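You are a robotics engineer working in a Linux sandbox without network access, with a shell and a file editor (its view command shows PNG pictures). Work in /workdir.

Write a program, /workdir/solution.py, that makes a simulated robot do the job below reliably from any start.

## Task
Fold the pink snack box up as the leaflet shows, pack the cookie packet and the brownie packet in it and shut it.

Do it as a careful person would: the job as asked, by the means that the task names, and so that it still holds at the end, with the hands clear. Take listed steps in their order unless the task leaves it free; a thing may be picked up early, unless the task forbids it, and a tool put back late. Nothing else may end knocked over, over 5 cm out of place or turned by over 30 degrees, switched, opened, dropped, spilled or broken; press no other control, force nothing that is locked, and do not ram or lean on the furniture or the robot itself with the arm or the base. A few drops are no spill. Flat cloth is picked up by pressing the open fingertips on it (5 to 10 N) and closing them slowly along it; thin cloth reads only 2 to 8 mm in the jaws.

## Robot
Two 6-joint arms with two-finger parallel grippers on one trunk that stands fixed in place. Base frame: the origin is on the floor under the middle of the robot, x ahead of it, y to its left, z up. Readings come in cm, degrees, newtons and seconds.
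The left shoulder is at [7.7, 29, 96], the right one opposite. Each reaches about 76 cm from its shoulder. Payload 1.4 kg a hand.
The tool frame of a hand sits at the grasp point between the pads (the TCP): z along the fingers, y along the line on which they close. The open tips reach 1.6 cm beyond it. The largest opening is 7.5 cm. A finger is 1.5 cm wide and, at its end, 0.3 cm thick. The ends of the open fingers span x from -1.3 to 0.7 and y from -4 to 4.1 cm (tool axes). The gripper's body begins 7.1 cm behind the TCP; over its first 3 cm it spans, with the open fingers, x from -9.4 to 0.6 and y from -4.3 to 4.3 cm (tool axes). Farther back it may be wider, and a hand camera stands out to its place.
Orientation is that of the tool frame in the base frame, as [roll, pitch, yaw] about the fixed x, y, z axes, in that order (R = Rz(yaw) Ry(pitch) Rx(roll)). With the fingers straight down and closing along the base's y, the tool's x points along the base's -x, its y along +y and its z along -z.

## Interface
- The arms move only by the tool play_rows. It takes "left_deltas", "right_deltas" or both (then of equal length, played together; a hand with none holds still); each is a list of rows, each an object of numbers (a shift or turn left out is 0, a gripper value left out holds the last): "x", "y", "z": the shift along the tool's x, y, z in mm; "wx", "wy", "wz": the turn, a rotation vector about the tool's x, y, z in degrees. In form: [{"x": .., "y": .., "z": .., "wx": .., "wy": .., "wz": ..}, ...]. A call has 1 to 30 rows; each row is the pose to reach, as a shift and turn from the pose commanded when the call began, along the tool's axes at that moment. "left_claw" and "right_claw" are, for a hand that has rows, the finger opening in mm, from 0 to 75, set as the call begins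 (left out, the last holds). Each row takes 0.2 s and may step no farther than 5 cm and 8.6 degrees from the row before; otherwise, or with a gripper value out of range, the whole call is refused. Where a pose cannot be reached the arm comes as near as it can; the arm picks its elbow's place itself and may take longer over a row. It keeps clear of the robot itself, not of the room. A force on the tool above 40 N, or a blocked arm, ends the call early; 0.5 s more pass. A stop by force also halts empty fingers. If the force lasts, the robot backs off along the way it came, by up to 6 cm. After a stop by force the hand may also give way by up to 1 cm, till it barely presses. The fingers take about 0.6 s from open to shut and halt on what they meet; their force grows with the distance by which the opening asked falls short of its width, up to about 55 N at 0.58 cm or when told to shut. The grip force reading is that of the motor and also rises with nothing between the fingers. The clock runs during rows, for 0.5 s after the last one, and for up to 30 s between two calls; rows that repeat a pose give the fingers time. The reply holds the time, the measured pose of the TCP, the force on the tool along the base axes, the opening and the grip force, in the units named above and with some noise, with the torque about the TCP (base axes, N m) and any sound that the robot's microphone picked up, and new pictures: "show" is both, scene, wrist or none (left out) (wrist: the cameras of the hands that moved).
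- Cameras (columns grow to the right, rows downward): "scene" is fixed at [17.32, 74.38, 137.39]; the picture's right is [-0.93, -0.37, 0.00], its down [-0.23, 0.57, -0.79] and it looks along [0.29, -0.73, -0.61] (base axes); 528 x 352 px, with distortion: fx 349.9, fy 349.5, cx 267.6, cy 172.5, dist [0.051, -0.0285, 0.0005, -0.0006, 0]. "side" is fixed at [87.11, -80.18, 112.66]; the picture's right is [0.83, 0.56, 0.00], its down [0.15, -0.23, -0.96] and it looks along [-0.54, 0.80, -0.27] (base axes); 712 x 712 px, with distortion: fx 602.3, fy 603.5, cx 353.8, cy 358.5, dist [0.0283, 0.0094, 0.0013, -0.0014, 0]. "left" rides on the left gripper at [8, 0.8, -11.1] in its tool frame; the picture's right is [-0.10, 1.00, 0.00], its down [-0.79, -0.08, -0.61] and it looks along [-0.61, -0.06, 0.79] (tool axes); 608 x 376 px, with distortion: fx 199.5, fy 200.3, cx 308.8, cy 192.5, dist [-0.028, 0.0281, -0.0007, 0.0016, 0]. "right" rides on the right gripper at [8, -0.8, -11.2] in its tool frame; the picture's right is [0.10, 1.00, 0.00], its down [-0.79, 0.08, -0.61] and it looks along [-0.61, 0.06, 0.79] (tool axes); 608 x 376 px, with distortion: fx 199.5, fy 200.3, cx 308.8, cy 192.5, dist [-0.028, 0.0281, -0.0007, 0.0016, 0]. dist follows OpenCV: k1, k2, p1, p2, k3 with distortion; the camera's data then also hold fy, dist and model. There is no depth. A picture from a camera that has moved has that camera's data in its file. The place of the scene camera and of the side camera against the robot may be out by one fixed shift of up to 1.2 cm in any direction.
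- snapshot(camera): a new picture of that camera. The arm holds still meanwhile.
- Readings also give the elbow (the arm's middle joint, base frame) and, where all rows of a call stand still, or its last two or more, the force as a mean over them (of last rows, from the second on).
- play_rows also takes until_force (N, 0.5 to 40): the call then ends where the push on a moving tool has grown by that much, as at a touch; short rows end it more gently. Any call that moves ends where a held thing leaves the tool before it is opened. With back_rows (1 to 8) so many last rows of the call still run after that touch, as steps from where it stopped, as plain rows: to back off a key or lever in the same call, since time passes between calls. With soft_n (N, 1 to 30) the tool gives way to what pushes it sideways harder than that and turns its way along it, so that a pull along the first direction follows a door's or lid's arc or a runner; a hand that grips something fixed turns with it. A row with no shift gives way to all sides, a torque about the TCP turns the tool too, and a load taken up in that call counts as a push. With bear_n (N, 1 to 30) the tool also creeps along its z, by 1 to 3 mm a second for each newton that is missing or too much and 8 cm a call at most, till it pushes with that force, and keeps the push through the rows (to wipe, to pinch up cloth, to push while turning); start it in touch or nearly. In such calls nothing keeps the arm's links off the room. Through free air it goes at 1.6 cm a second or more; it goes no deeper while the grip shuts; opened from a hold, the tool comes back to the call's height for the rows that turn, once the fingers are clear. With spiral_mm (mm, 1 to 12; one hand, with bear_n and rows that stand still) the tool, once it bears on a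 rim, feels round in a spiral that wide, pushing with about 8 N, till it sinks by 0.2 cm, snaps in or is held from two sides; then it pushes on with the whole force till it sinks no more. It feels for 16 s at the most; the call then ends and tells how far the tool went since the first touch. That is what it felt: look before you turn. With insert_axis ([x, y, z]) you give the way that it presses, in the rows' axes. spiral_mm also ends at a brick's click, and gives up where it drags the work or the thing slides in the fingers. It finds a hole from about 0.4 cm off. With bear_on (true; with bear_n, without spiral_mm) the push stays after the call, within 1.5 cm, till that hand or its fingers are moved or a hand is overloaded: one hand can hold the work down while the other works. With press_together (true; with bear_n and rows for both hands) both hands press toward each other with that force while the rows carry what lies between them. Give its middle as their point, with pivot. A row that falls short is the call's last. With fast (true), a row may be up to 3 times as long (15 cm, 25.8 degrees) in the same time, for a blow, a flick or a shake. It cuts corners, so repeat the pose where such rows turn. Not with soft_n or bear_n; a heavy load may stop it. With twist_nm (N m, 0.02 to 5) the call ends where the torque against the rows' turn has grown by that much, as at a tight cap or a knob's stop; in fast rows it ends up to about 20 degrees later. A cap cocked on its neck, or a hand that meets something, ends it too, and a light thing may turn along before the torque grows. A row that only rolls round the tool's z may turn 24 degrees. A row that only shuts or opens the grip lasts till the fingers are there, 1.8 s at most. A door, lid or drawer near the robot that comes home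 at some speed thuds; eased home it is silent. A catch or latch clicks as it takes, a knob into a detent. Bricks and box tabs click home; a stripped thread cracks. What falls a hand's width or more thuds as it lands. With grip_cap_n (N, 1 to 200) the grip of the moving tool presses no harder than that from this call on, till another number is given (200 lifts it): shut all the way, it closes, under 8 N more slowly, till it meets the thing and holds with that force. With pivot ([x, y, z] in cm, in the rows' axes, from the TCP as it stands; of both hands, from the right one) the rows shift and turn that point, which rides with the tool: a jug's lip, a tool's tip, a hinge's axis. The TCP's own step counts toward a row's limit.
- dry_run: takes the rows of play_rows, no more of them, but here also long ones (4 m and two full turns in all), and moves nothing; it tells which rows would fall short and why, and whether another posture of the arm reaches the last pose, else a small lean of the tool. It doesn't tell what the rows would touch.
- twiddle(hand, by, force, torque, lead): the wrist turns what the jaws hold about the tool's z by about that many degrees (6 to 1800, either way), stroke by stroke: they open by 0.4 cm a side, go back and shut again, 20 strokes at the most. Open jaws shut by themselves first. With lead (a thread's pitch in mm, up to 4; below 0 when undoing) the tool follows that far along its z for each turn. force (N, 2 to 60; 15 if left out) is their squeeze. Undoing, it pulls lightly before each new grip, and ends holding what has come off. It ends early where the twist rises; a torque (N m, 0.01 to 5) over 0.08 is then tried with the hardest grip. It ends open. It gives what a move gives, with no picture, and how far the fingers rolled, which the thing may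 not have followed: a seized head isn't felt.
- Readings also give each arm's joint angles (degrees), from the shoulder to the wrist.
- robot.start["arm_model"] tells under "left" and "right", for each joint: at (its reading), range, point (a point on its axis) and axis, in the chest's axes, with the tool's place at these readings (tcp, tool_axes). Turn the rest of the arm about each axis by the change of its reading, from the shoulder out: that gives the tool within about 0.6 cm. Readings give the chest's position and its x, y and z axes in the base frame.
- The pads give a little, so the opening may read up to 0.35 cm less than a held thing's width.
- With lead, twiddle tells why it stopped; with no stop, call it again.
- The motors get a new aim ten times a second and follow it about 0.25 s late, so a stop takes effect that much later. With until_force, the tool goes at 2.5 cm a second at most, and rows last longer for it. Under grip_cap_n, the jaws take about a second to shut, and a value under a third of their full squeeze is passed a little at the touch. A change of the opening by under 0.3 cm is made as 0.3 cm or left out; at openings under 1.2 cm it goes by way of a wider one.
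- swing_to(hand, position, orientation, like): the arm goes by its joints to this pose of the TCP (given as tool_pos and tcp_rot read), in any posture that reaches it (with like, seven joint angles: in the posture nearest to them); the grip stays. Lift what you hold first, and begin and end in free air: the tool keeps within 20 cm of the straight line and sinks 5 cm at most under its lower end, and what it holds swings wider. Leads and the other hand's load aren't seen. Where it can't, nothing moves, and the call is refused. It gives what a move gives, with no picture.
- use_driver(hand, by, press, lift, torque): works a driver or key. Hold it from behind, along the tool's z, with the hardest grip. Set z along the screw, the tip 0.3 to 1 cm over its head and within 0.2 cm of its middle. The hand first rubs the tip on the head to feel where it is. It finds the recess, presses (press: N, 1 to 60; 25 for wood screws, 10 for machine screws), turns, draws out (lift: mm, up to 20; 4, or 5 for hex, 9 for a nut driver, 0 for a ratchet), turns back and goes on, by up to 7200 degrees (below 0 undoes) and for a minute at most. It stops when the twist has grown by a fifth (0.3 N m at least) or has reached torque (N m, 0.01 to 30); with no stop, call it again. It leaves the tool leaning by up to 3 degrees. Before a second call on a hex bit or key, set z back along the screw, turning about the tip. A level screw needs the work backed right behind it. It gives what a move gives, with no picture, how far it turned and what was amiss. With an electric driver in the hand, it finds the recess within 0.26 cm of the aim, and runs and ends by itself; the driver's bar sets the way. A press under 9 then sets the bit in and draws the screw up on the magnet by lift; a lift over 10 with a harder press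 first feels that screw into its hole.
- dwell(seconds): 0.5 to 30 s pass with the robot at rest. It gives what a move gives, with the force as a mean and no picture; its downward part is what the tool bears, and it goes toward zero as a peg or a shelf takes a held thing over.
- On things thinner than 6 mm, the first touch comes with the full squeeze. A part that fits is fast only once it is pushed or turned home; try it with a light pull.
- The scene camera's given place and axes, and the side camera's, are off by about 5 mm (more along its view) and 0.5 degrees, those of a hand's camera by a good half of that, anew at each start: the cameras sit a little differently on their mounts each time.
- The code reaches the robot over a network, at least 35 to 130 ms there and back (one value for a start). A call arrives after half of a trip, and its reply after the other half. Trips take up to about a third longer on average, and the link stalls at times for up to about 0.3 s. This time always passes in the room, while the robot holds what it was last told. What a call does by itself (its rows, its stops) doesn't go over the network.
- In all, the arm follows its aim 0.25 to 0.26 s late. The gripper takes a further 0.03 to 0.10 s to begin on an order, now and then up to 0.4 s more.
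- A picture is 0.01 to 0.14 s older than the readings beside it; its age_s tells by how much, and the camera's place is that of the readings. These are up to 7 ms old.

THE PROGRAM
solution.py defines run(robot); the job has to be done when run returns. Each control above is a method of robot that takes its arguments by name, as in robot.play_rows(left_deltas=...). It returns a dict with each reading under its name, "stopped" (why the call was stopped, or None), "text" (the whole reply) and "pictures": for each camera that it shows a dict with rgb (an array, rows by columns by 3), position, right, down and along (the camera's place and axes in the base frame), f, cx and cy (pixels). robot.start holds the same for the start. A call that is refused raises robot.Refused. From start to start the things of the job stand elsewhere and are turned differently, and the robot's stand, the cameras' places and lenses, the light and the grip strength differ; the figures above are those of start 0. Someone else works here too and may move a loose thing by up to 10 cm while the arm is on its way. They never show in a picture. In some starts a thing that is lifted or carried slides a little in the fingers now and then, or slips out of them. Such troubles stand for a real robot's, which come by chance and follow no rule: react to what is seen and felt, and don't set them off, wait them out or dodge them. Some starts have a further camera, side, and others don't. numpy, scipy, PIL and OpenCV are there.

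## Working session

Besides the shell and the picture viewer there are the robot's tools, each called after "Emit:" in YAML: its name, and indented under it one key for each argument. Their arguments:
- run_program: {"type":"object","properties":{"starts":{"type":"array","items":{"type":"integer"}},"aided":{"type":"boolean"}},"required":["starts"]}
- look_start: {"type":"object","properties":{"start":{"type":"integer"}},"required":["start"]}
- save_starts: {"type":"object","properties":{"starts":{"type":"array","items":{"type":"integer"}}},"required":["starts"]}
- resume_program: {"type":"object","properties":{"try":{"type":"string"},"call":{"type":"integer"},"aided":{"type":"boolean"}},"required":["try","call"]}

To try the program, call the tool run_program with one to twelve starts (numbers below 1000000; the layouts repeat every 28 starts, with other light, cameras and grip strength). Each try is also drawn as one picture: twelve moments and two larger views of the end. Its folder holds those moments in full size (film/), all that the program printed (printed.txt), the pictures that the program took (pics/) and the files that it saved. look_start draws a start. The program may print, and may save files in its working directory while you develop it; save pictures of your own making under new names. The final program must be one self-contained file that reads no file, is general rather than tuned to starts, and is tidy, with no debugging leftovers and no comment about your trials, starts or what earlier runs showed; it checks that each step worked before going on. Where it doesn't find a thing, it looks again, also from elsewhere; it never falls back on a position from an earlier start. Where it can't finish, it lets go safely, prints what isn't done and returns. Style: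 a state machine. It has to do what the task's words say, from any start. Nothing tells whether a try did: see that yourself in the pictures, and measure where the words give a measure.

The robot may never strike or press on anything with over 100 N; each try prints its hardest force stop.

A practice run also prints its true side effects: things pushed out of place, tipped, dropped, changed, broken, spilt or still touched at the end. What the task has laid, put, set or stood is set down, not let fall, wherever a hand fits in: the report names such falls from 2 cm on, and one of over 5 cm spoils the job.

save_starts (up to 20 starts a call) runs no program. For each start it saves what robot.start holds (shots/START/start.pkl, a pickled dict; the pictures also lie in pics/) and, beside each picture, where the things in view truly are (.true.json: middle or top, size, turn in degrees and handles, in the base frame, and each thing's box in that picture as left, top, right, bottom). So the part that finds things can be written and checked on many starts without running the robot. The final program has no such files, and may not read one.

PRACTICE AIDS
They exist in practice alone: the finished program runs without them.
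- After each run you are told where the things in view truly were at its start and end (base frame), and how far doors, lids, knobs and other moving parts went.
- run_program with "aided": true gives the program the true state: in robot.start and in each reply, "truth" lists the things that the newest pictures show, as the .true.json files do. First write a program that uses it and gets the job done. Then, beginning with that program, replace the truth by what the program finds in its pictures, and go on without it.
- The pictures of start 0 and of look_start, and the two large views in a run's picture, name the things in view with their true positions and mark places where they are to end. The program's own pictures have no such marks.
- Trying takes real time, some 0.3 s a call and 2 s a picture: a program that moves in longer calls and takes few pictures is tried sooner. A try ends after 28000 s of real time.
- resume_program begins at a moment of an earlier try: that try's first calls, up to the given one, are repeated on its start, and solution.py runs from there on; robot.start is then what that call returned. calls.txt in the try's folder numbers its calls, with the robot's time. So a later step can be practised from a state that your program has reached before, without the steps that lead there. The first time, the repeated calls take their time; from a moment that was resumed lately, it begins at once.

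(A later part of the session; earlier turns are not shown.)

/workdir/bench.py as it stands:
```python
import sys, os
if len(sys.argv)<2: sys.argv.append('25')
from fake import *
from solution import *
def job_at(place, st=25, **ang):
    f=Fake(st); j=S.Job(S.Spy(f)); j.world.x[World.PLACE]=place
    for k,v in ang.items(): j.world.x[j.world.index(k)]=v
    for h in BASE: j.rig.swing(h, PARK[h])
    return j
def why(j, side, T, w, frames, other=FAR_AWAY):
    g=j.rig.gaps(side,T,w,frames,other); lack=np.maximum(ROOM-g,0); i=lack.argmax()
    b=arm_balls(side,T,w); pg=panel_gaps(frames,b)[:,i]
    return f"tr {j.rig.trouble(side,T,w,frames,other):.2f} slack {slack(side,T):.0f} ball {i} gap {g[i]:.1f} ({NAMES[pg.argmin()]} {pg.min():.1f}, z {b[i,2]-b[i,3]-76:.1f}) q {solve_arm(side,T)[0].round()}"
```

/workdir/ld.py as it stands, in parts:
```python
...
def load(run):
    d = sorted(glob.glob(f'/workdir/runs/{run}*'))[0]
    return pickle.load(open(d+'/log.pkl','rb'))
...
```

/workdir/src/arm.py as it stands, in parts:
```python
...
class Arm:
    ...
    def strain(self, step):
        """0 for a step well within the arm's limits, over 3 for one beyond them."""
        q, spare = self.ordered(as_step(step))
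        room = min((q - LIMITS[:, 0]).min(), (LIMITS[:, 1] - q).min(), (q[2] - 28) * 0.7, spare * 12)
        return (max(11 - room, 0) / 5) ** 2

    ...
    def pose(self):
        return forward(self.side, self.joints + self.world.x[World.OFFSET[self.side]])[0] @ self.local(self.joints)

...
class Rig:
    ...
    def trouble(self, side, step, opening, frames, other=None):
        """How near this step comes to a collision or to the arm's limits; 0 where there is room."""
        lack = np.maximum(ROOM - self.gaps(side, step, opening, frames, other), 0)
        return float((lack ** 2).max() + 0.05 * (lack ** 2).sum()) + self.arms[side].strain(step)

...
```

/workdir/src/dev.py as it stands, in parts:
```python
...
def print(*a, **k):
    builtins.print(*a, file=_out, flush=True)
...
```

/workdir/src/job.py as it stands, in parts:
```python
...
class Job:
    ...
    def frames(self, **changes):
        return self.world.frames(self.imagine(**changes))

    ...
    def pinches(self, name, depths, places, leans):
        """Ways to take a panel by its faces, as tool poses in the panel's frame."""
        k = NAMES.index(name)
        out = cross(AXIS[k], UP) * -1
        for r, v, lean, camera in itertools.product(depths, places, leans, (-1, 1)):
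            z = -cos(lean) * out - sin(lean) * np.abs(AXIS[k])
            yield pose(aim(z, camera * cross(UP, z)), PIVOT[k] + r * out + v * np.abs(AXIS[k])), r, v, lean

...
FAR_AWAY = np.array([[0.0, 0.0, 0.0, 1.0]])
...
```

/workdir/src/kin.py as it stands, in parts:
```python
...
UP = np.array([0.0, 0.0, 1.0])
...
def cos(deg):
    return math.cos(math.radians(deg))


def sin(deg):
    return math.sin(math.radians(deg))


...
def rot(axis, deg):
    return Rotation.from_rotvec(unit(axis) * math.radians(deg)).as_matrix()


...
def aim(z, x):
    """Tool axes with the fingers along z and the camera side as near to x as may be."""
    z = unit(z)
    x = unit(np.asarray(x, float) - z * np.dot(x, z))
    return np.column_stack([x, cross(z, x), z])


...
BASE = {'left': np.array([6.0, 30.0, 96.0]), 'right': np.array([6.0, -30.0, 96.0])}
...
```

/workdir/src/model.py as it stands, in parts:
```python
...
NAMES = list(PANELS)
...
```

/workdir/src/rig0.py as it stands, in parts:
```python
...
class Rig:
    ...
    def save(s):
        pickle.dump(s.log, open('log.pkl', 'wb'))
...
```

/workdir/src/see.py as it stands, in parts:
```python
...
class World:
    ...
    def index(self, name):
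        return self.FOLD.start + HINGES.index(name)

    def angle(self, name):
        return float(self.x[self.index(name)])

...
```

```bash
cd /workdir; cat > t8.py <<'EOF'
import sys; sys.argv=['x','25']
from bench import *
LOCK=dict(front=89,back=89,**{n+s:a for s in 'LR' for n,a in (('ear_f',90),('ear_b',90),('outer',90),('top',84),('inner',96))})
def best(j,side,name,top,grips,ends):
    k=NAMES.index(name); res=[]; l0=j.world.angle('lid')
    for end in ends:
        fr=[j.frames(lid=l0+s*(end-l0),**{name:s*top}) for s in (0,.35,.7,1)]
        for G,r,v,lean in grips:
            poses=[(F[k]@G,0.3,F) for F in fr]+[(fr[0][k]@G@pose(None,(0,0,-d)),2.6,fr[0]) for d in (0,4)]
            if max(j.rig.arms[side].strain(T) for T,_,_ in poses)>12: continue
            tr=[j.rig.trouble(side,T,w,F,FAR_AWAY) for T,w,F in poses]; n=int(np.argmax(tr))
            res.append((float(max(tr)),f'e{end} r{r} v{v} l{lean} c{int(G[2,1]>0)} n{n}',poses[n]))
    res.sort(key=lambda r:r[0])
    print(' ',side,name,top,' | '.join(f'{r[0]:.1f} {r[1]}' for r in res[:3]),why(j,side,*res[0][2]) if res else '')
for place in [(44,0,-90),(44,8,-90),(41,4,-90)]:
  for tuck in (0,62):
    j=job_at(place,**LOCK,tuck=tuck); print(place,'tuck',tuck)
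    for side,name in (('left','wingL'),('right','wingR')):
      for top in (115,135,150):
        best(j,side,name,top,list(j.pinches(name,(3.8,),(18,20.3),range(0,76,12))),(0,18,35))
  for lid,w in ((0,0),(25,70)):
    j=job_at(place,**LOCK,lid=lid,wingL=w,wingR=w); print(place,'lid',lid)
    for side in BASE:
        best(j,side,'tuck',112,list(j.pinches('tuck',(3.8,),(-4,0,4),range(-70,71,14))),(-15,0,15))
EOF
time python3 t8.py
```

```text
(44, 0, -90) tuck 0
  left wingL 115 0.1 e0 r3.8 v20.3 l36 c0 n0 | 0.1 e18 r3.8 v20.3 l36 c0 n1 | 0.1 e35 r3.8 v20.3 l36 c0 n3 tr 0.12 slack 35 ball 9 gap 0.0 (wingL 0.0, z 14.8) q [-10.  40.  76.  52.  37.  74.]
  left wingL 135 0.1 e0 r3.8 v20.3 l24 c0 n1 | 0.1 e18 r3.8 v20.3 l36 c0 n3 | 0.1 e0 r3.8 v20.3 l36 c0 n3 tr 0.12 slack 43 ball 9 gap 0.0 (wingL 0.0, z 14.7) q [-18.  14. 132. -29.  68.  10.]
  left wingL 150 7.5 e18 r3.8 v20.3 l60 c0 n3 | 7.7 e35 r3.8 v20.3 l60 c0 n3 | 9.2 e18 r3.8 v20.3 l48 c0 n3 tr 7.47 slack 14 ball 22 gap -1.3 (tuck -1.3, z 19.9) q [ -42.   39.   75.   60.  131. -104.]
  right wingR 115 0.1 e0 r3.8 v20.3 l36 c1 n2 | 0.1 e18 r3.8 v20.3 l36 c1 n2 | 0.1 e35 r3.8 v20.3 l36 c1 n3 tr 0.12 slack 55 ball 33 gap 0.0 (wingR 0.0, z 14.8) q [ 33.  15. 120.  -5.  71.  15.]
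  right wingR 135 0.1 e0 r3.8 v20.3 l24 c1 n0 | 0.1 e0 r3.8 v20.3 l36 c1 n3 | 0.1 e18 r3.8 v20.3 l36 c1 n3 tr 0.12 slack 23 ball 9 gap 0.0 (wingR 0.0, z 14.7) q [  7.  41.  81.  45. 155. -74.]
  right wingR 150 7.5 e18 r3.8 v20.3 l60 c1 n3 | 7.7 e35 r3.8 v20.3 l60 c1 n3 | 9.2 e18 r3.8 v20.3 l48 c1 n3 tr 7.47 slack 14 ball 46 gap -1.3 (tuck -1.3, z 19.9) q [ 42.  39.  75.  60.  49. 104.]
(44, 0, -90) tuck 62
  left wingL 115 0.1 e0 r3.8 v20.3 l12 c0 n0 | 0.4 e0 r3.8 v18 l24 c0 n3 | 0.4 e18 r3.8 v18 l24 c0 n3 tr 0.12 slack 11 ball 9 gap 0.0 (wingL 0.0, z 14.6) q [-4. 42. 87. 34. 13. 71.]
  left wingL 135 5.3 e35 r3.8 v20.3 l72 c0 n3 | 5.3 e18 r3.8 v20.3 l72 c0 n3 | 5.6 e0 r3.8 v20.3 l72 c0 n3 tr 5.25 slack 36 ball 42 gap -1.1 (tuck -1.1, z 13.7) q [-44.  22. 112.  17. 131. -82.]
  left wingL 150 5.3 e18 r3.8 v20.3 l60 c0 n3 | 5.5 e35 r3.8 v20.3 l60 c0 n3 | 6.2 e35 r3.8 v20.3 l72 c0 n3 tr 5.28 slack 14 ball 42 gap -1.1 (tuck -1.1, z 16.3) q [ -42.   39.   75.   60.  131. -104.]
  right wingR 115 0.1 e0 r3.8 v20.3 l12 c1 n0 | 0.4 e18 r3.8 v18 l24 c1 n3 | 0.4 e0 r3.8 v18 l24 c1 n3 tr 0.12 slack 11 ball 9 gap 0.0 (wingR 0.0, z 14.5) q [  4.  42.  87.  34. 167. -71.]
  right wingR 135 5.3 e35 r3.8 v20.3 l72 c1 n3 | 5.3 e18 r3.8 v20.3 l72 c1 n3 | 5.6 e0 r3.8 v20.3 l72 c1 n3 tr 5.25 slack 36 ball 18 gap -1.1 (tuck -1.1, z 13.7) q [ 44.  22. 112.  17.  49.  82.]
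  right wingR 150 5.3 e18 r3.8 v20.3 l60 c1 n3 | 5.5 e35 r3.8 v20.3 l60 c1 n3 | 6.2 e35 r3.8 v20.3 l72 c1 n3 tr 5.28 slack 14 ball 18 gap -1.1 (tuck -1.1, z 16.3) q [ 42.  39.  75.  60.  49. 104.]
(44, 0, -90) lid 0
  left tuck 112 3.4 e-15 r3.8 v4 l-56 c0 n3 | 3.9 e-15 r3.8 v0 l-70 c0 n3 | 3.9 e-15 r3.8 v-4 l-56 c1 n3 tr 3.37 slack 3 ball 71 gap 0.9 (tuck 0.9, z 14.9) q [-36.  47. 124. -85.  70.  94.]
  right tuck 112 3.4 e-15 r3.8 v-4 l56 c1 n3 | 3.9 e-15 r3.8 v0 l70 c1 n3 | 3.9 e-15 r3.8 v4 l56 c0 n3 tr 3.37 slack 3 ball 71 gap 0.9 (tuck 0.9, z 14.9) q [ 36.  47. 124. -85. 110. -94.]
(44, 0, -90) lid 25
  left tuck 112 0.7 e-15 r3.8 v4 l-14 c0 n3 | 1.3 e-15 r3.8 v0 l0 c0 n3 | 2.1 e-15 r3.8 v4 l-28 c0 n3 tr 0.70 slack 7 ball 32 gap 0.0 (tuck 0.0, z 16.6) q [-52.  54. 110. -81. 128.  96.]
  right tuck 112 0.7 e-15 r3.8 v-4 l14 c1 n3 | 1.3 e-15 r3.8 v0 l0 c1 n3 | 2.1 e-15 r3.8 v-4 l28 c1 n3 tr 0.70 slack 7 ball 8 gap 0.0 (tuck 0.0, z 16.6) q [ 52.  54. 110. -81.  52. -96.]
(44, 8, -90) tuck 0
  left wingL 115 0.1 e18 r3.8 v20.3 l48 c0 n3 | 0.1 e35 r3.8 v20.3 l48 c0 n3 | 0.1 e0 r3.8 v20.3 l48 c0 n3 tr 0.13 slack 44 ball 23 gap 0.8 (tuck 0.8, z 21.2) q [-35.  13. 127.  -2. 134. -46.]
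  left wingL 135 0.4 e0 r3.8 v20.3 l36 c0 n5 | 0.4 e18 r3.8 v20.3 l36 c0 n5 | 0.5 e35 r3.8 v20.3 l36 c0 n3 tr 0.43 slack 8 ball 0 gap 1.9 (wingL 1.9, z 15.3) q [ 5. 45. 62. 80. 36. 98.]
  left wingL 150 4.3 e0 r3.8 v20.3 l36 c0 n3 | 5.2 e18 r3.8 v20.3 l36 c0 n3 | 7.2 e0 r3.8 v18 l24 c0 n3 tr 4.32 slack 8 ball 52 gap -0.4 (tuck -0.4, z 19.9) q [ -36.   49.   59.   80.  143. -100.]
  right wingR 115 0.1 e0 r3.8 v20.3 l12 c1 n1 | 0.1 e18 r3.8 v20.3 l36 c1 n2 | 0.1 e0 r3.8 v20.3 l36 c1 n2 tr 0.11 slack 36 ball 33 gap 0.0 (wingR 0.0, z 14.6) q [ 26.  25. 131. -52. 113.  -5.]
  right wingR 135 0.9 e18 r3.8 v20.3 l48 c1 n3 | 1.5 e35 r3.8 v20.3 l48 c1 n3 | 1.8 e18 r3.8 v20.3 l36 c1 n3 tr 0.90 slack 17 ball 59 gap 0.6 (tuck 0.6, z 21.2) q [ 53.  53.  57.  68.  35. 101.]
  right wingR 150 8.9 e18 r3.8 v20.3 l60 c1 n3 | 12.0 e18 r3.8 v18 l60 c1 n3 | 15.1 e35 r3.8 v20.3 l60 c1 n3 tr 8.86 slack 5 ball 46 gap -1.3 (tuck -1.3, z 19.9) q [ 49.  60.  38.  82.  49. 113.]
(44, 8, -90) tuck 62
  left wingL 115 1.9 e0 r3.8 v18 l24 c0 n5 | 1.9 e18 r3.8 v18 l24 c0 n5 | 2.5 e35 r3.8 v20.3 l48 c0 n3 tr 1.92 slack 4 ball 0 gap 2.1 (wingL 2.1, z 12.5) q [  8.  52.  63.  84.  25. 110.]
  left wingL 135 5.3 e35 r3.8 v20.3 l72 c0 n3 | 5.3 e18 r3.8 v20.3 l72 c0 n3 | 5.3 e0 r3.8 v20.3 l72 c0 n3 tr 5.25 slack 47 ball 42 gap -1.1 (tuck -1.1, z 13.7) q [-33.  12. 128.   5. 125. -71.]
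  left wingL 150 5.3 e18 r3.8 v20.3 l60 c0 n3 | 5.3 e0 r3.8 v20.3 l60 c0 n3 | 5.3 e35 r3.8 v20.3 l60 c0 n3 tr 5.28 slack 25 ball 42 gap -1.1 (tuck -1.1, z 16.3) q [-33.  26.  96.  45. 129. -93.]
  right wingR 115 0.1 e0 r3.8 v20.3 l12 c1 n1 | 0.4 e0 r3.8 v18 l24 c1 n3 | 0.4 e18 r3.8 v18 l24 c1 n3 tr 0.11 slack 36 ball 33 gap 0.0 (wingR 0.0, z 14.6) q [ 26.  25. 131. -52. 113.  -5.]
  right wingR 135 5.9 e18 r3.8 v20.3 l48 c1 n3 | 6.5 e35 r3.8 v20.3 l48 c1 n3 | 6.7 e35 r3.8 v20.3 l60 c1 n3 tr 5.86 slack 17 ball 51 gap -0.7 (tuck -0.7, z 17.2) q [ 53.  53.  57.  68.  35. 101.]
  right wingR 150 6.7 e18 r3.8 v20.3 l60 c1 n3 | 12.4 e18 r3.8 v18 l60 c1 n3 | 12.9 e35 r3.8 v20.3 l60 c1 n3 tr 6.68 slack 5 ball 18 gap -1.1 (tuck -1.1, z 16.3) q [ 49.  60.  38.  82.  49. 113.]
(44, 8, -90) lid 0
  left tuck 112 4.7 e-15 r3.8 v-4 l-70 c1 n1 | 6.0 e-15 r3.8 v-4 l-56 c1 n3 | 8.8 e-15 r3.8 v0 l-70 c0 n3 tr 4.66 slack 19 ball 47 gap -0.9 (wingL -0.9, z 14.4) q [ -1.  35. 102.   8.  21. -93.]
  right tuck 112 0.7 e-15 r3.8 v0 l56 c1 n3 | 1.1 e-15 r3.8 v4 l70 c1 n3 | 1.4 e-15 r3.8 v0 l70 c1 n0 tr 0.71 slack 8 ball 11 gap 0.0 (tuck 0.0, z 16.7) q [ 41.  49. 118. -80. 105. -94.]
(44, 8, -90) lid 25
  left tuck 112 4.1 e-15 r3.8 v4 l14 c0 n5 | 4.3 e-15 r3.8 v4 l0 c0 n3 | 5.3 e-15 r3.8 v0 l14 c0 n3 tr 4.06 slack 1 ball 0 gap 2.1 (tuck 2.1, z 21.4) q [-50.  48.  41.  87. 117.  39.]
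  right tuck 112 0.1 e-15 r3.8 v0 l14 c1 n2 | 0.1 e-15 r3.8 v-4 l28 c1 n1 | 0.2 e-15 r3.8 v0 l28 c1 n3 tr 0.12 slack 45 ball 32 gap 0.0 (tuck 0.0, z 17.7) q [ 57.  38. 102. -30.  49. -73.]
(41, 4, -90) tuck 0
  left wingL 115 0.1 e0 r3.8 v20.3 l36 c0 n0 | 0.1 e18 r3.8 v20.3 l36 c0 n1 | 0.1 e0 r3.8 v20.3 l24 c0 n0 tr 0.12 slack 33 ball 9 gap 0.0 (wingL 0.0, z 14.8) q [-5. 34. 86. 55. 36. 82.]
  left wingL 135 0.1 e0 r3.8 v20.3 l24 c0 n1 | 0.1 e18 r3.8 v20.3 l36 c0 n3 | 0.1 e0 r3.8 v20.3 l36 c0 n3 tr 0.12 slack 34 ball 9 gap 0.0 (wingL 0.0, z 14.7) q [-13.   6. 141. -30.  63.  13.]
  left wingL 150 7.5 e18 r3.8 v20.3 l60 c0 n3 | 7.5 e35 r3.8 v20.3 l60 c0 n3 | 7.6 e0 r3.8 v20.3 l60 c0 n3 tr 7.47 slack 16 ball 22 gap -1.3 (tuck -1.3, z 19.9) q [ -41.   28.   93.   52.  130. -102.]
  right wingR 115 0.1 e0 r3.8 v20.3 l12 c1 n1 | 0.1 e18 r3.8 v20.3 l36 c1 n1 | 0.1 e0 r3.8 v20.3 l36 c1 n1 tr 0.11 slack 32 ball 33 gap 0.0 (wingR 0.0, z 14.6) q [ 22.  18. 142. -56. 117.  -6.]
  right wingR 135 0.9 e18 r3.8 v20.3 l48 c1 n3 | 1.4 e0 r3.8 v20.3 l48 c1 n3 | 1.8 e0 r3.8 v18 l36 c1 n3 tr 0.90 slack 17 ball 59 gap 0.6 (tuck 0.6, z 21.2) q [ 53.  39.  80.  58.  35. 101.]
  right wingR 150 8.6 e18 r3.8 v20.3 l60 c1 n3 | 11.8 e18 r3.8 v18 l60 c1 n3 | 11.8 e18 r3.8 v20.3 l72 c1 n3 tr 8.58 slack 6 ball 46 gap -1.3 (tuck -1.3, z 19.9) q [ 48.  43.  69.  68.  49. 112.]
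(41, 4, -90) tuck 62
  left wingL 115 0.4 e0 r3.8 v18 l24 c0 n3 | 0.4 e18 r3.8 v18 l24 c0 n3 | 1.0 e0 r3.8 v20.3 l24 c0 n3 tr 0.41 slack 30 ball 23 gap 0.6 (tuck 0.6, z 20.1) q [-45.  22. 119.   2. 148. -48.]
  left wingL 135 5.3 e35 r3.8 v20.3 l72 c0 n3 | 5.3 e18 r3.8 v20.3 l72 c0 n3 | 5.3 e0 r3.8 v20.3 l72 c0 n3 tr 5.25 slack 38 ball 42 gap -1.1 (tuck -1.1, z 13.7) q [-42.  13. 125.  12. 130. -80.]
  left wingL 150 5.3 e18 r3.8 v20.3 l60 c0 n3 | 5.4 e35 r3.8 v20.3 l60 c0 n3 | 5.4 e0 r3.8 v20.3 l60 c0 n3 tr 5.28 slack 16 ball 42 gap -1.1 (tuck -1.1, z 16.3) q [ -41.   28.   93.   52.  130. -102.]
  right wingR 115 0.1 e0 r3.8 v20.3 l12 c1 n1 | 0.4 e0 r3.8 v18 l24 c1 n3 | 0.4 e18 r3.8 v18 l24 c1 n3 tr 0.11 slack 32 ball 33 gap 0.0 (wingR 0.0, z 14.6) q [ 22.  18. 142. -56. 117.  -6.]
  right wingR 135 5.3 e35 r3.8 v20.3 l72 c1 n3 | 5.3 e18 r3.8 v20.3 l72 c1 n3 | 5.9 e18 r3.8 v20.3 l48 c1 n3 tr 5.25 slack 27 ball 18 gap -1.1 (tuck -1.1, z 13.7) q [ 51.  25. 107.  25.  46.  91.]
  right wingR 150 6.2 e18 r3.8 v20.3 l72 c1 n3 | 6.4 e35 r3.8 v20.3 l72 c1 n3 | 6.4 e18 r3.8 v20.3 l60 c1 n3 tr 6.17 slack 14 ball 20 gap -1.1 (tuck -1.1, z 16.8) q [ 44.  37.  76.  59.  61. 104.]
(41, 4, -90) lid 0
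  left tuck 112 5.5 e-15 r3.8 v-4 l-70 c1 n3 | 9.2 e-15 r3.8 v-4 l-56 c1 n3 | 11.5 e-15 r3.8 v0 l-70 c0 n3 tr 5.47 slack 6 ball 59 gap -0.5 (wingL -0.5, z 12.0) q [ -7.  46. 122. -82.  27. -88.]
  right tuck 112 3.0 e-15 r3.8 v-4 l56 c1 n3 | 4.5 e-15 r3.8 v0 l70 c1 n3 | 6.0 e-15 r3.8 v0 l56 c1 n3 tr 2.99 slack 4 ball 71 gap 0.9 (tuck 0.9, z 14.9) q [ 44.  47. 124. -84. 102. -94.]
(41, 4, -90) lid 25
  left tuck 112 3.8 e-15 r3.8 v4 l0 c0 n3 | 6.4 e-15 r3.8 v-4 l-70 c1 n3 | 6.6 e-15 r3.8 v0 l14 c0 n3 tr 3.77 slack 1 ball 8 gap 0.0 (tuck 0.0, z 15.6) q [-55.  53. 113. -87. 144.  98.]
  right tuck 112 0.2 e-15 r3.8 v-4 l14 c1 n3 | 0.8 e-15 r3.8 v0 l0 c1 n3 | 1.2 e-15 r3.8 v-4 l28 c1 n3 tr 0.23 slack 9 ball 8 gap 0.0 (tuck 0.0, z 16.6) q [ 58.  56. 105. -79.  46. -97.]
real	0m21.640s
user	0m18.620s
sys	0m0.627s
```

```bash
cd /workdir; python3 - <<'EOF'
import json,pickle
d=json.load(open('shots/25/pics/000_scene.true.json'))
print({k:v for k,v in d.items() if k!='things'})
for t in d['things']:
    if 'wall' in t['name'] or 'ear' in t['name'] or 'wing' in t['name']: continue
    print(t)
L=pickle.load(open('runs/025_start25/log.pkl','rb'))
for e in L:
    if e['n']==207:
        for t in e['truth']: print({k:v for k,v in t.items() if k!='box'})
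EOF
cat runs/025_start25/printed.txt | head -30; ls start0/pics v | head -60
```

```text
{'time_s': 0.0}
{'name': 'pink snack box', 'centre': [45.2, 7.1, 76.1], 'size': [17.6, 12.3, 0.3], 'yaw': -106.0, 'tilt': 0, 'foot_top_z': [76.0, 76.3], 'box': [236, 199, 318, 258]}
{'name': 'cookie packet', 'centre': [60.1, -20.4, 77.6], 'size': [5.2, 10.0, 2.1], 'yaw': -130.0, 'tilt': 0, 'foot_top_z': [76.6, 78.7], 'box': [258, 142, 285, 161]}
{'name': 'pink snack box inside', 'top': [45.6, 7.0, 76.3], 'size': [13.2, 9.6], 'yaw': -106.0}
{'name': 'brownie packet', 'centre': [54.5, -27.2, 77.6], 'size': [5.2, 10.0, 2.1], 'yaw': -130.0, 'tilt': 0, 'foot_top_z': [76.6, 78.7], 'box': [284, 136, 305, 155]}
{'name': 'pink snack box', 'centre': [43.8, -1.1, 76.2], 'size': [17.6, 12.3, 0.3], 'yaw': -89.0, 'tilt': 0, 'foot_top_z': [76.0, 76.3]}
{'name': 'brownie packet', 'centre': [54.5, -27.2, 77.6], 'size': [5.2, 10.0, 2.1], 'yaw': -130.0, 'tilt': 0, 'foot_top_z': [76.6, 78.7]}
{'name': 'pink snack box left front ear', 'centre': [40.2, 7.3, 78.7], 'handles': [[42.5, 7.4, 78.3]], 'moves': 'turns', 'axis': [0.01, 0.0, -1.0], 'pivot': [37.5, 7.3, 78.9], 'now': 89.5, 'shut_open': [90.0, 0.0]}
{'name': 'pink snack box right wall top', 'centre': [43.9, -9.6, 81.5], 'moves': 'turns', 'axis': [-1.0, -0.01, 0.0], 'pivot': [43.9, -10.0, 81.4], 'now': 84.3, 'shut_open': [90.0, 0.0]}
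{'name': 'pink snack box right inner wall', 'centre': [43.9, -9.3, 78.9], 'handles': [[43.9, -9.3, 77.1]], 'moves': 'turns', 'axis': [-1.0, -0.01, 0.0], 'pivot': [43.9, -9.3, 81.5], 'now': 96.2, 'shut_open': [90.0, 0.0]}
{'name': 'pink snack box right outer wall', 'centre': [43.9, -10.0, 78.8], 'moves': 'turns', 'axis': [-1.0, -0.01, 0.0], 'pivot': [43.9, -10.0, 76.1], 'now': 90.1, 'shut_open': [90.0, 0.0]}
{'name': 'pink snack box left inner wall', 'centre': [43.7, 7.1, 78.9], 'handles': [[43.7, 7.1, 77.1]], 'moves': 'turns', 'axis': [1.0, 0.01, 0.0], 'pivot': [43.7, 7.0, 81.5], 'now': 96.3, 'shut_open': [90.0, 0.0]}
{'name': 'pink snack box left outer wall', 'centre': [43.7, 7.7, 78.8], 'moves': 'turns', 'axis': [1.0, 0.01, 0.0], 'pivot': [43.7, 7.7, 76.2], 'now': 89.6, 'shut_open': [90.0, 0.0]}
{'name': 'pink snack box right front ear', 'centre': [40.4, -9.7, 78.7], 'handles': [[42.7, -9.7, 78.3]], 'moves': 'turns', 'axis': [-0.01, 0.0, 1.0], 'pivot': [37.7, -9.7, 78.9], 'now': 89.7, 'shut_open': [90.0, 0.0]}
{'name': 'pink snack box left wall top', 'centre': [43.7, 7.4, 81.5], 'moves': 'turns', 'axis': [1.0, 0.01, 0.0], 'pivot': [43.7, 7.7, 81.5], 'now': 84.2, 'shut_open': [90.0, 0.0]}
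{'name': 'pink snack box right back ear', 'centre': [47.4, -9.6, 78.7], 'handles': [[45.1, -9.6, 78.4]], 'moves': 'turns', 'axis': [-0.02, 0.0, -1.0], 'pivot': [50.1, -9.6, 78.9], 'now': 89.7, 'shut_open': [90.0, 0.0]}
{'name': 'pink snack box left back ear', 'centre': [47.2, 7.4, 78.7], 'handles': [[44.9, 7.4, 78.4]], 'moves': 'turns', 'axis': [0.02, 0.0, 1.0], 'pivot': [49.9, 7.4, 78.9], 'now': 89.5, 'shut_open': [90.0, 0.0]}
{'name': 'pink snack box front wall', 'centre': [37.6, -1.2, 78.8], 'moves': 'turns', 'axis': [-0.01, 1.0, 0.0], 'pivot': [37.6, -1.2, 76.2], 'now': 89.2, 'shut_open': [90.0, 0.0]}
{'name': 'pink snack box right lid wing', 'centre': [50.2, -10.7, 87.6], 'handles': [[50.2, -12.4, 89.0]], 'moves': 'turns', 'axis': [-0.01, 0.0, -1.0], 'pivot': [50.2, -8.8, 87.3], 'now': 1.4, 'shut_open': [90.0, 0.0]}
{'name': 'pink snack box back wall', 'centre': [50.0, -1.1, 78.8], 'moves': 'turns', 'axis': [0.01, -1.0, 0.0], 'pivot': [49.9, -1.1, 76.2], 'now': 89.0, 'shut_open': [90.0, 0.0]}
{'name': 'pink snack box left lid wing', 'centre': [50.0, 8.6, 87.6], 'handles': [[50.0, 10.2, 89.0]], 'moves': 'turns', 'axis': [0.01, 0.0, 1.0], 'pivot': [50.0, 6.6, 87.3], 'now': -0.4, 'shut_open': [90.0, 0.0]}
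start0/pics:
000_left.json
000_left.png
000_right.json
000_right.png
000_scene.json
000_scene.png
000_side.json
000_side.png

v:
a.png
b.png
ov0.png
ov12.png
ov24.png
```

```bash
cd /workdir; cat > t9.py <<'EOF'
import sys; sys.argv=['x','25']
from bench import *
j=job_at((44,0,-90))
for st in range(28):
    t={a['name']:a for c in ('scene','left','right','side') if os.path.exists(f'shots/{st}/pics/000_{c}.true.json') for a in json.load(open(f'shots/{st}/pics/000_{c}.true.json'))['things']}
    line=f'{st:2d} '
    for n in ('cookie packet','brownie packet'):
        if n not in t: line+=' missing'; continue
        c=np.array(t[n]['centre']); yaw=t[n]['yaw']; res=[]
        for side in BASE:
          for flip,tilt,roll,off in itertools.product((0,180),(28,35,45),(0,-8,8),(0,)):
            R=rot(UP,yaw+flip)@rot((0,1,0),roll)@aim((0,sin(tilt),-cos(tilt)),(0,-1,0))
            T=pose(R,c+(0,0,0.6))
            s=max(j.rig.arms[side].strain(T),j.rig.arms[side].strain(pose(None,(0,0,7))@T))
            res.append((round(float(s),1)+abs(roll)/100,side[0],flip,tilt,roll))
        res.sort()
        line+=f' {c[:2]} y{yaw:.0f} {res[0]}'
    print(line)
EOF
python3 t9.py
```

```text
 0  [ 48.2 -19.8] y12 (0.0, 'r', 0, 28, 0) [ 56.8 -17.9] y12 (0.08, 'r', 0, 28, -8)
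 1  [ 49.4 -10.4] y112 (0.0, 'r', 180, 28, 0) [46.2 -2.2] y112 (0.0, 'l', 180, 28, 0)
 2  [ 51.8 -16.6] y-33 (0.0, 'r', 0, 28, 0) [ 59.1 -21.4] y-33 (0.0, 'r', 0, 28, 0)
 3  [ 43.6 -22. ] y174 (0.0, 'r', 180, 28, 0) [ 34.8 -21.1] y174 (0.0, 'l', 0, 35, 0)
 4  [ 59.7 -16.3] y149 (0.0, 'r', 180, 28, 0) [ 52.1 -11.8] y149 (0.0, 'r', 180, 28, 0)
 5  [50.5 -5. ] y-96 (0.0, 'l', 0, 28, 0) [ 49.5 -13.7] y-96 (0.0, 'l', 0, 45, 0)
 6  [41.9 -5.6] y-39 (0.0, 'l', 180, 28, 0) [ 48.7 -11.2] y-39 (0.0, 'r', 0, 28, 0)
 7  [ 48.5 -18. ] y72 (0.0, 'r', 180, 28, 0) [51.2 -9.6] y72 (0.0, 'l', 180, 45, 0)
 8  [ 46.7 -12. ] y-6 (0.0, 'l', 180, 45, 0) [ 55.5 -13. ] y-6 (0.0, 'r', 0, 28, 0)
 9  [ 55.  -12.1] y179 (0.0, 'r', 180, 28, 0) [ 46.2 -11.9] y179 (0.0, 'l', 0, 45, 0)
10  [33.3 -7.1] y27 (0.0, 'l', 180, 28, 0) [41.2 -3. ] y27 (0.0, 'l', 180, 28, 0)
11  [32.6 -7.6] y-19 (0.0, 'l', 180, 28, 0) [ 40.9 -10.4] y-19 (0.0, 'l', 180, 28, 0)
12  [36.8 -6.4] y-17 (0.0, 'l', 180, 28, 0) [45.2 -9. ] y-17 (0.0, 'l', 180, 45, 0)
13  [ 44.6 -12.4] y10 (0.0, 'l', 180, 35, 0) [ 53.2 -10.9] y10 (0.0, 'r', 0, 28, 0)
14  [ 45.5 -12. ] y-24 (0.0, 'r', 0, 28, 0) [ 53.5 -15.6] y-24 (0.0, 'r', 0, 28, 0)
15  [ 44.5 -20.7] y40 (0.0, 'l', 180, 45, 0) [ 51.3 -15.1] y40 (0.0, 'l', 180, 45, 0)
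16  [48.7 -6.4] y80 (0.0, 'l', 180, 28, 0) [50.1  2.3] y80 (0.0, 'l', 180, 28, 0)
17  [ 44.8 -19.6] y144 (0.0, 'r', 180, 28, 0) [ 37.7 -14.4] y144 (0.0, 'r', 180, 28, 0)
18  [42.7 -6.7] y-154 (0.0, 'l', 0, 28, 0) [ 34.8 -10.5] y-154 (0.0, 'l', 0, 28, 0)
19  [59.3 -5.5] y-164 (0.7799999999999999, 'l', 0, 45, 8) [50.9 -8. ] y-164 (0.0, 'l', 0, 35, 0)
20  [ 41.1 -12.8] y103 (0.0, 'l', 180, 45, 0) [39.1 -4.2] y103 (0.0, 'l', 180, 28, 0)
21  [ 48.5 -13.7] y-103 (0.0, 'l', 0, 45, 0) [ 46.4 -22.2] y-103 (0.0, 'r', 0, 28, 0)
22  [38.5 -7.6] y-38 (0.0, 'l', 180, 28, 0) [ 45.4 -13. ] y-38 (0.0, 'r', 0, 28, 0)
23  [ 52. -15.] y-108 (0.0, 'r', 0, 28, 0) [ 49.3 -23.4] y-108 (0.0, 'r', 0, 28, 0)
24  [ 47.9 -12.9] y-119 (0.0, 'l', 0, 35, 0) [ 43.6 -20.5] y-119 (0.0, 'l', 0, 45, 0)
25  [ 60.1 -20.4] y-130 (0.0, 'r', 0, 28, 0) [ 54.5 -27.2] y-130 (0.0, 'r', 0, 28, 0)
26  [41.  -8.9] y25 (0.0, 'l', 180, 28, 0) [49.  -5.1] y25 (0.0, 'l', 180, 28, 0)
27  [ 52.8 -20.5] y-50 (0.0, 'r', 0, 28, 0) [ 58.4 -27.3] y-50 (0.0, 'r', 0, 28, 0)
```

```bash
cd /workdir; cat mont.py; python3 - <<'EOF'
import pickle,json,numpy as np
from PIL import Image
tiles=[]
for st in range(28):
    best=None
    s=pickle.load(open(f'shots/{st}/start.pkl','rb'))
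    for c in ('right','left'):
        th=[t for t in json.load(open(f'shots/{st}/pics/000_{c}.true.json'))['things'] if 'packet' in t['name']]
        if len(th)==2:
            b=np.array([t['box'] for t in th]); bb=[b[:,0].min(),b[:,1].min(),b[:,2].max(),b[:,3].max()]
            a=(bb[2]-bb[0])*(bb[3]-bb[1])
            if best is None or a>best[0]: best=(a,c,bb)
    if best:
        _,c,bb=best; cx,cy=(bb[0]+bb[2])//2,(bb[1]+bb[3])//2
        im=Image.fromarray(s['pictures'][c]['rgb'][...,:3]).crop((cx-100,cy-75,cx+100,cy+75)).resize((300,225),Image.BICUBIC)
        tiles.append(im); print(st,c,end='; ')
W=Image.new('RGB',(1500,225*((len(tiles)+4)//5)))
for i,t in enumerate(tiles): W.paste(t,(i%5*300,i//5*225))
W.save('v/a.png')
EOF
```

```text
import sys, numpy as np
from PIL import Image, ImageDraw
def mont(files,cols,out='v/a.png',w=None):
    ims=[Image.open(f).convert('RGB') if isinstance(f,str) else Image.fromarray(f) for f in files]
    w=w or ims[0].width
    ims=[i.resize((w,int(i.height*w/i.width)),Image.LANCZOS) for i in ims]
    h=max(i.height for i in ims); rows=-(-len(ims)//cols)
    M=Image.new('RGB',(w*cols,h*rows))
    for k,i in enumerate(ims):
        if isinstance(files[k],str): ImageDraw.Draw(i).text((3,3),files[k].split('/')[-1],fill=(255,255,0))
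        M.paste(i,(k%cols*w,k//cols*h))
    M.save(out)
if __name__=='__main__':
    mont(sys.argv[3:],int(sys.argv[1]),w=int(sys.argv[2]))Traceback (most recent call last):
  File "<stdin>", line 10, in <module>
KeyError: 'box'
```

View /workdir/v/a.png

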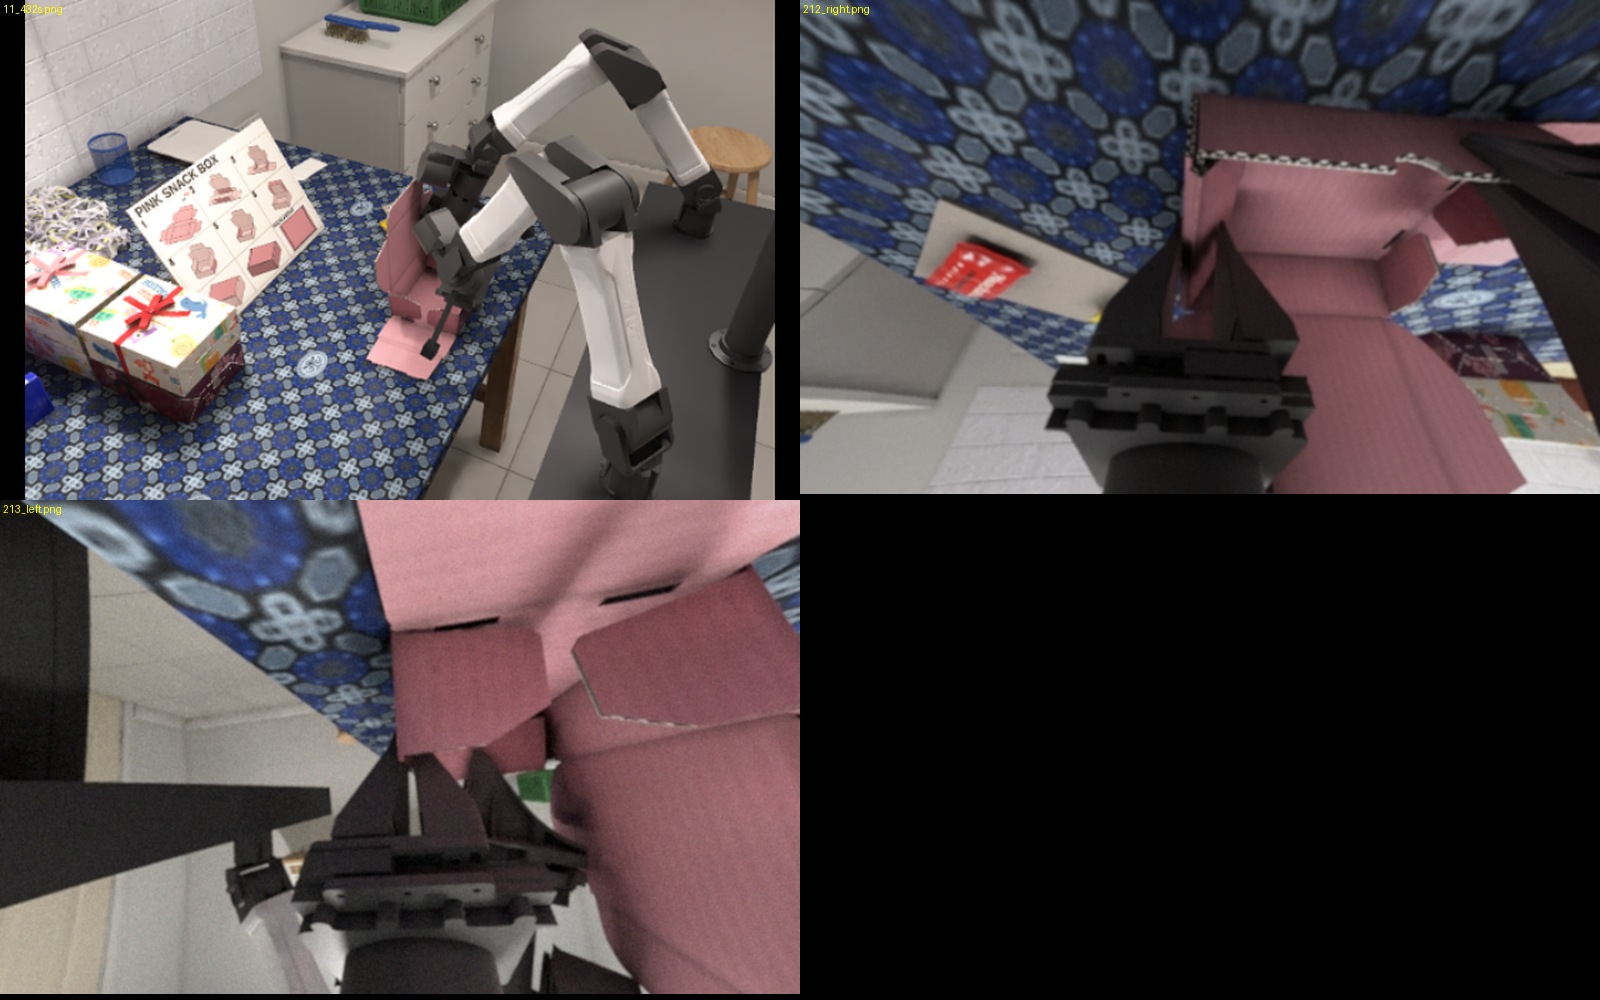

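```bash
cd /workdir; python3 - <<'EOF'
import pickle,json,numpy as np
from PIL import Image
tiles=[]
for st in range(28):
    best=None
    s=pickle.load(open(f'shots/{st}/start.pkl','rb'))
    for c in ('right','left'):
        th=[t for t in json.load(open(f'shots/{st}/pics/000_{c}.true.json'))['things'] if 'packet' in t['name'] and 'box' in t]
        if len(th)>=1:
            b=np.array([t['box'] for t in th]); bb=[b[:,0].min(),b[:,1].min(),b[:,2].max(),b[:,3].max()]
            a=(bb[2]-bb[0])*(bb[3]-bb[1])
            if best is None or a>best[0]: best=(a,c,bb)
    if best:
        _,c,bb=best; cx,cy=(bb[0]+bb[2])//2,(bb[1]+bb[3])//2
        im=Image.fromarray(s['pictures'][c]['rgb'][...,:3]).crop((cx-90,cy-60,cx+90,cy+60)).resize((270,180),Image.BICUBIC)
        tiles.append(im); print(st,c,end='; ')
W=Image.new('RGB',(270*6,180*((len(tiles)+5)//6)))
for i,t in enumerate(tiles): W.paste(t,(i%6*270,i//6*180))
W.save('v/a.png')
EOF
```

```text
0 left; 1 left; 2 left; 3 left; 4 left; 5 right; 6 right; 7 right; 8 right; 9 left; 10 left; 11 right; 12 right; 13 left; 14 left; 15 left; 16 right; 17 left; 18 left; 19 right; 20 left; 21 right; 22 right; 23 left; 24 left; 25 left; 26 left; 27 left; 
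```

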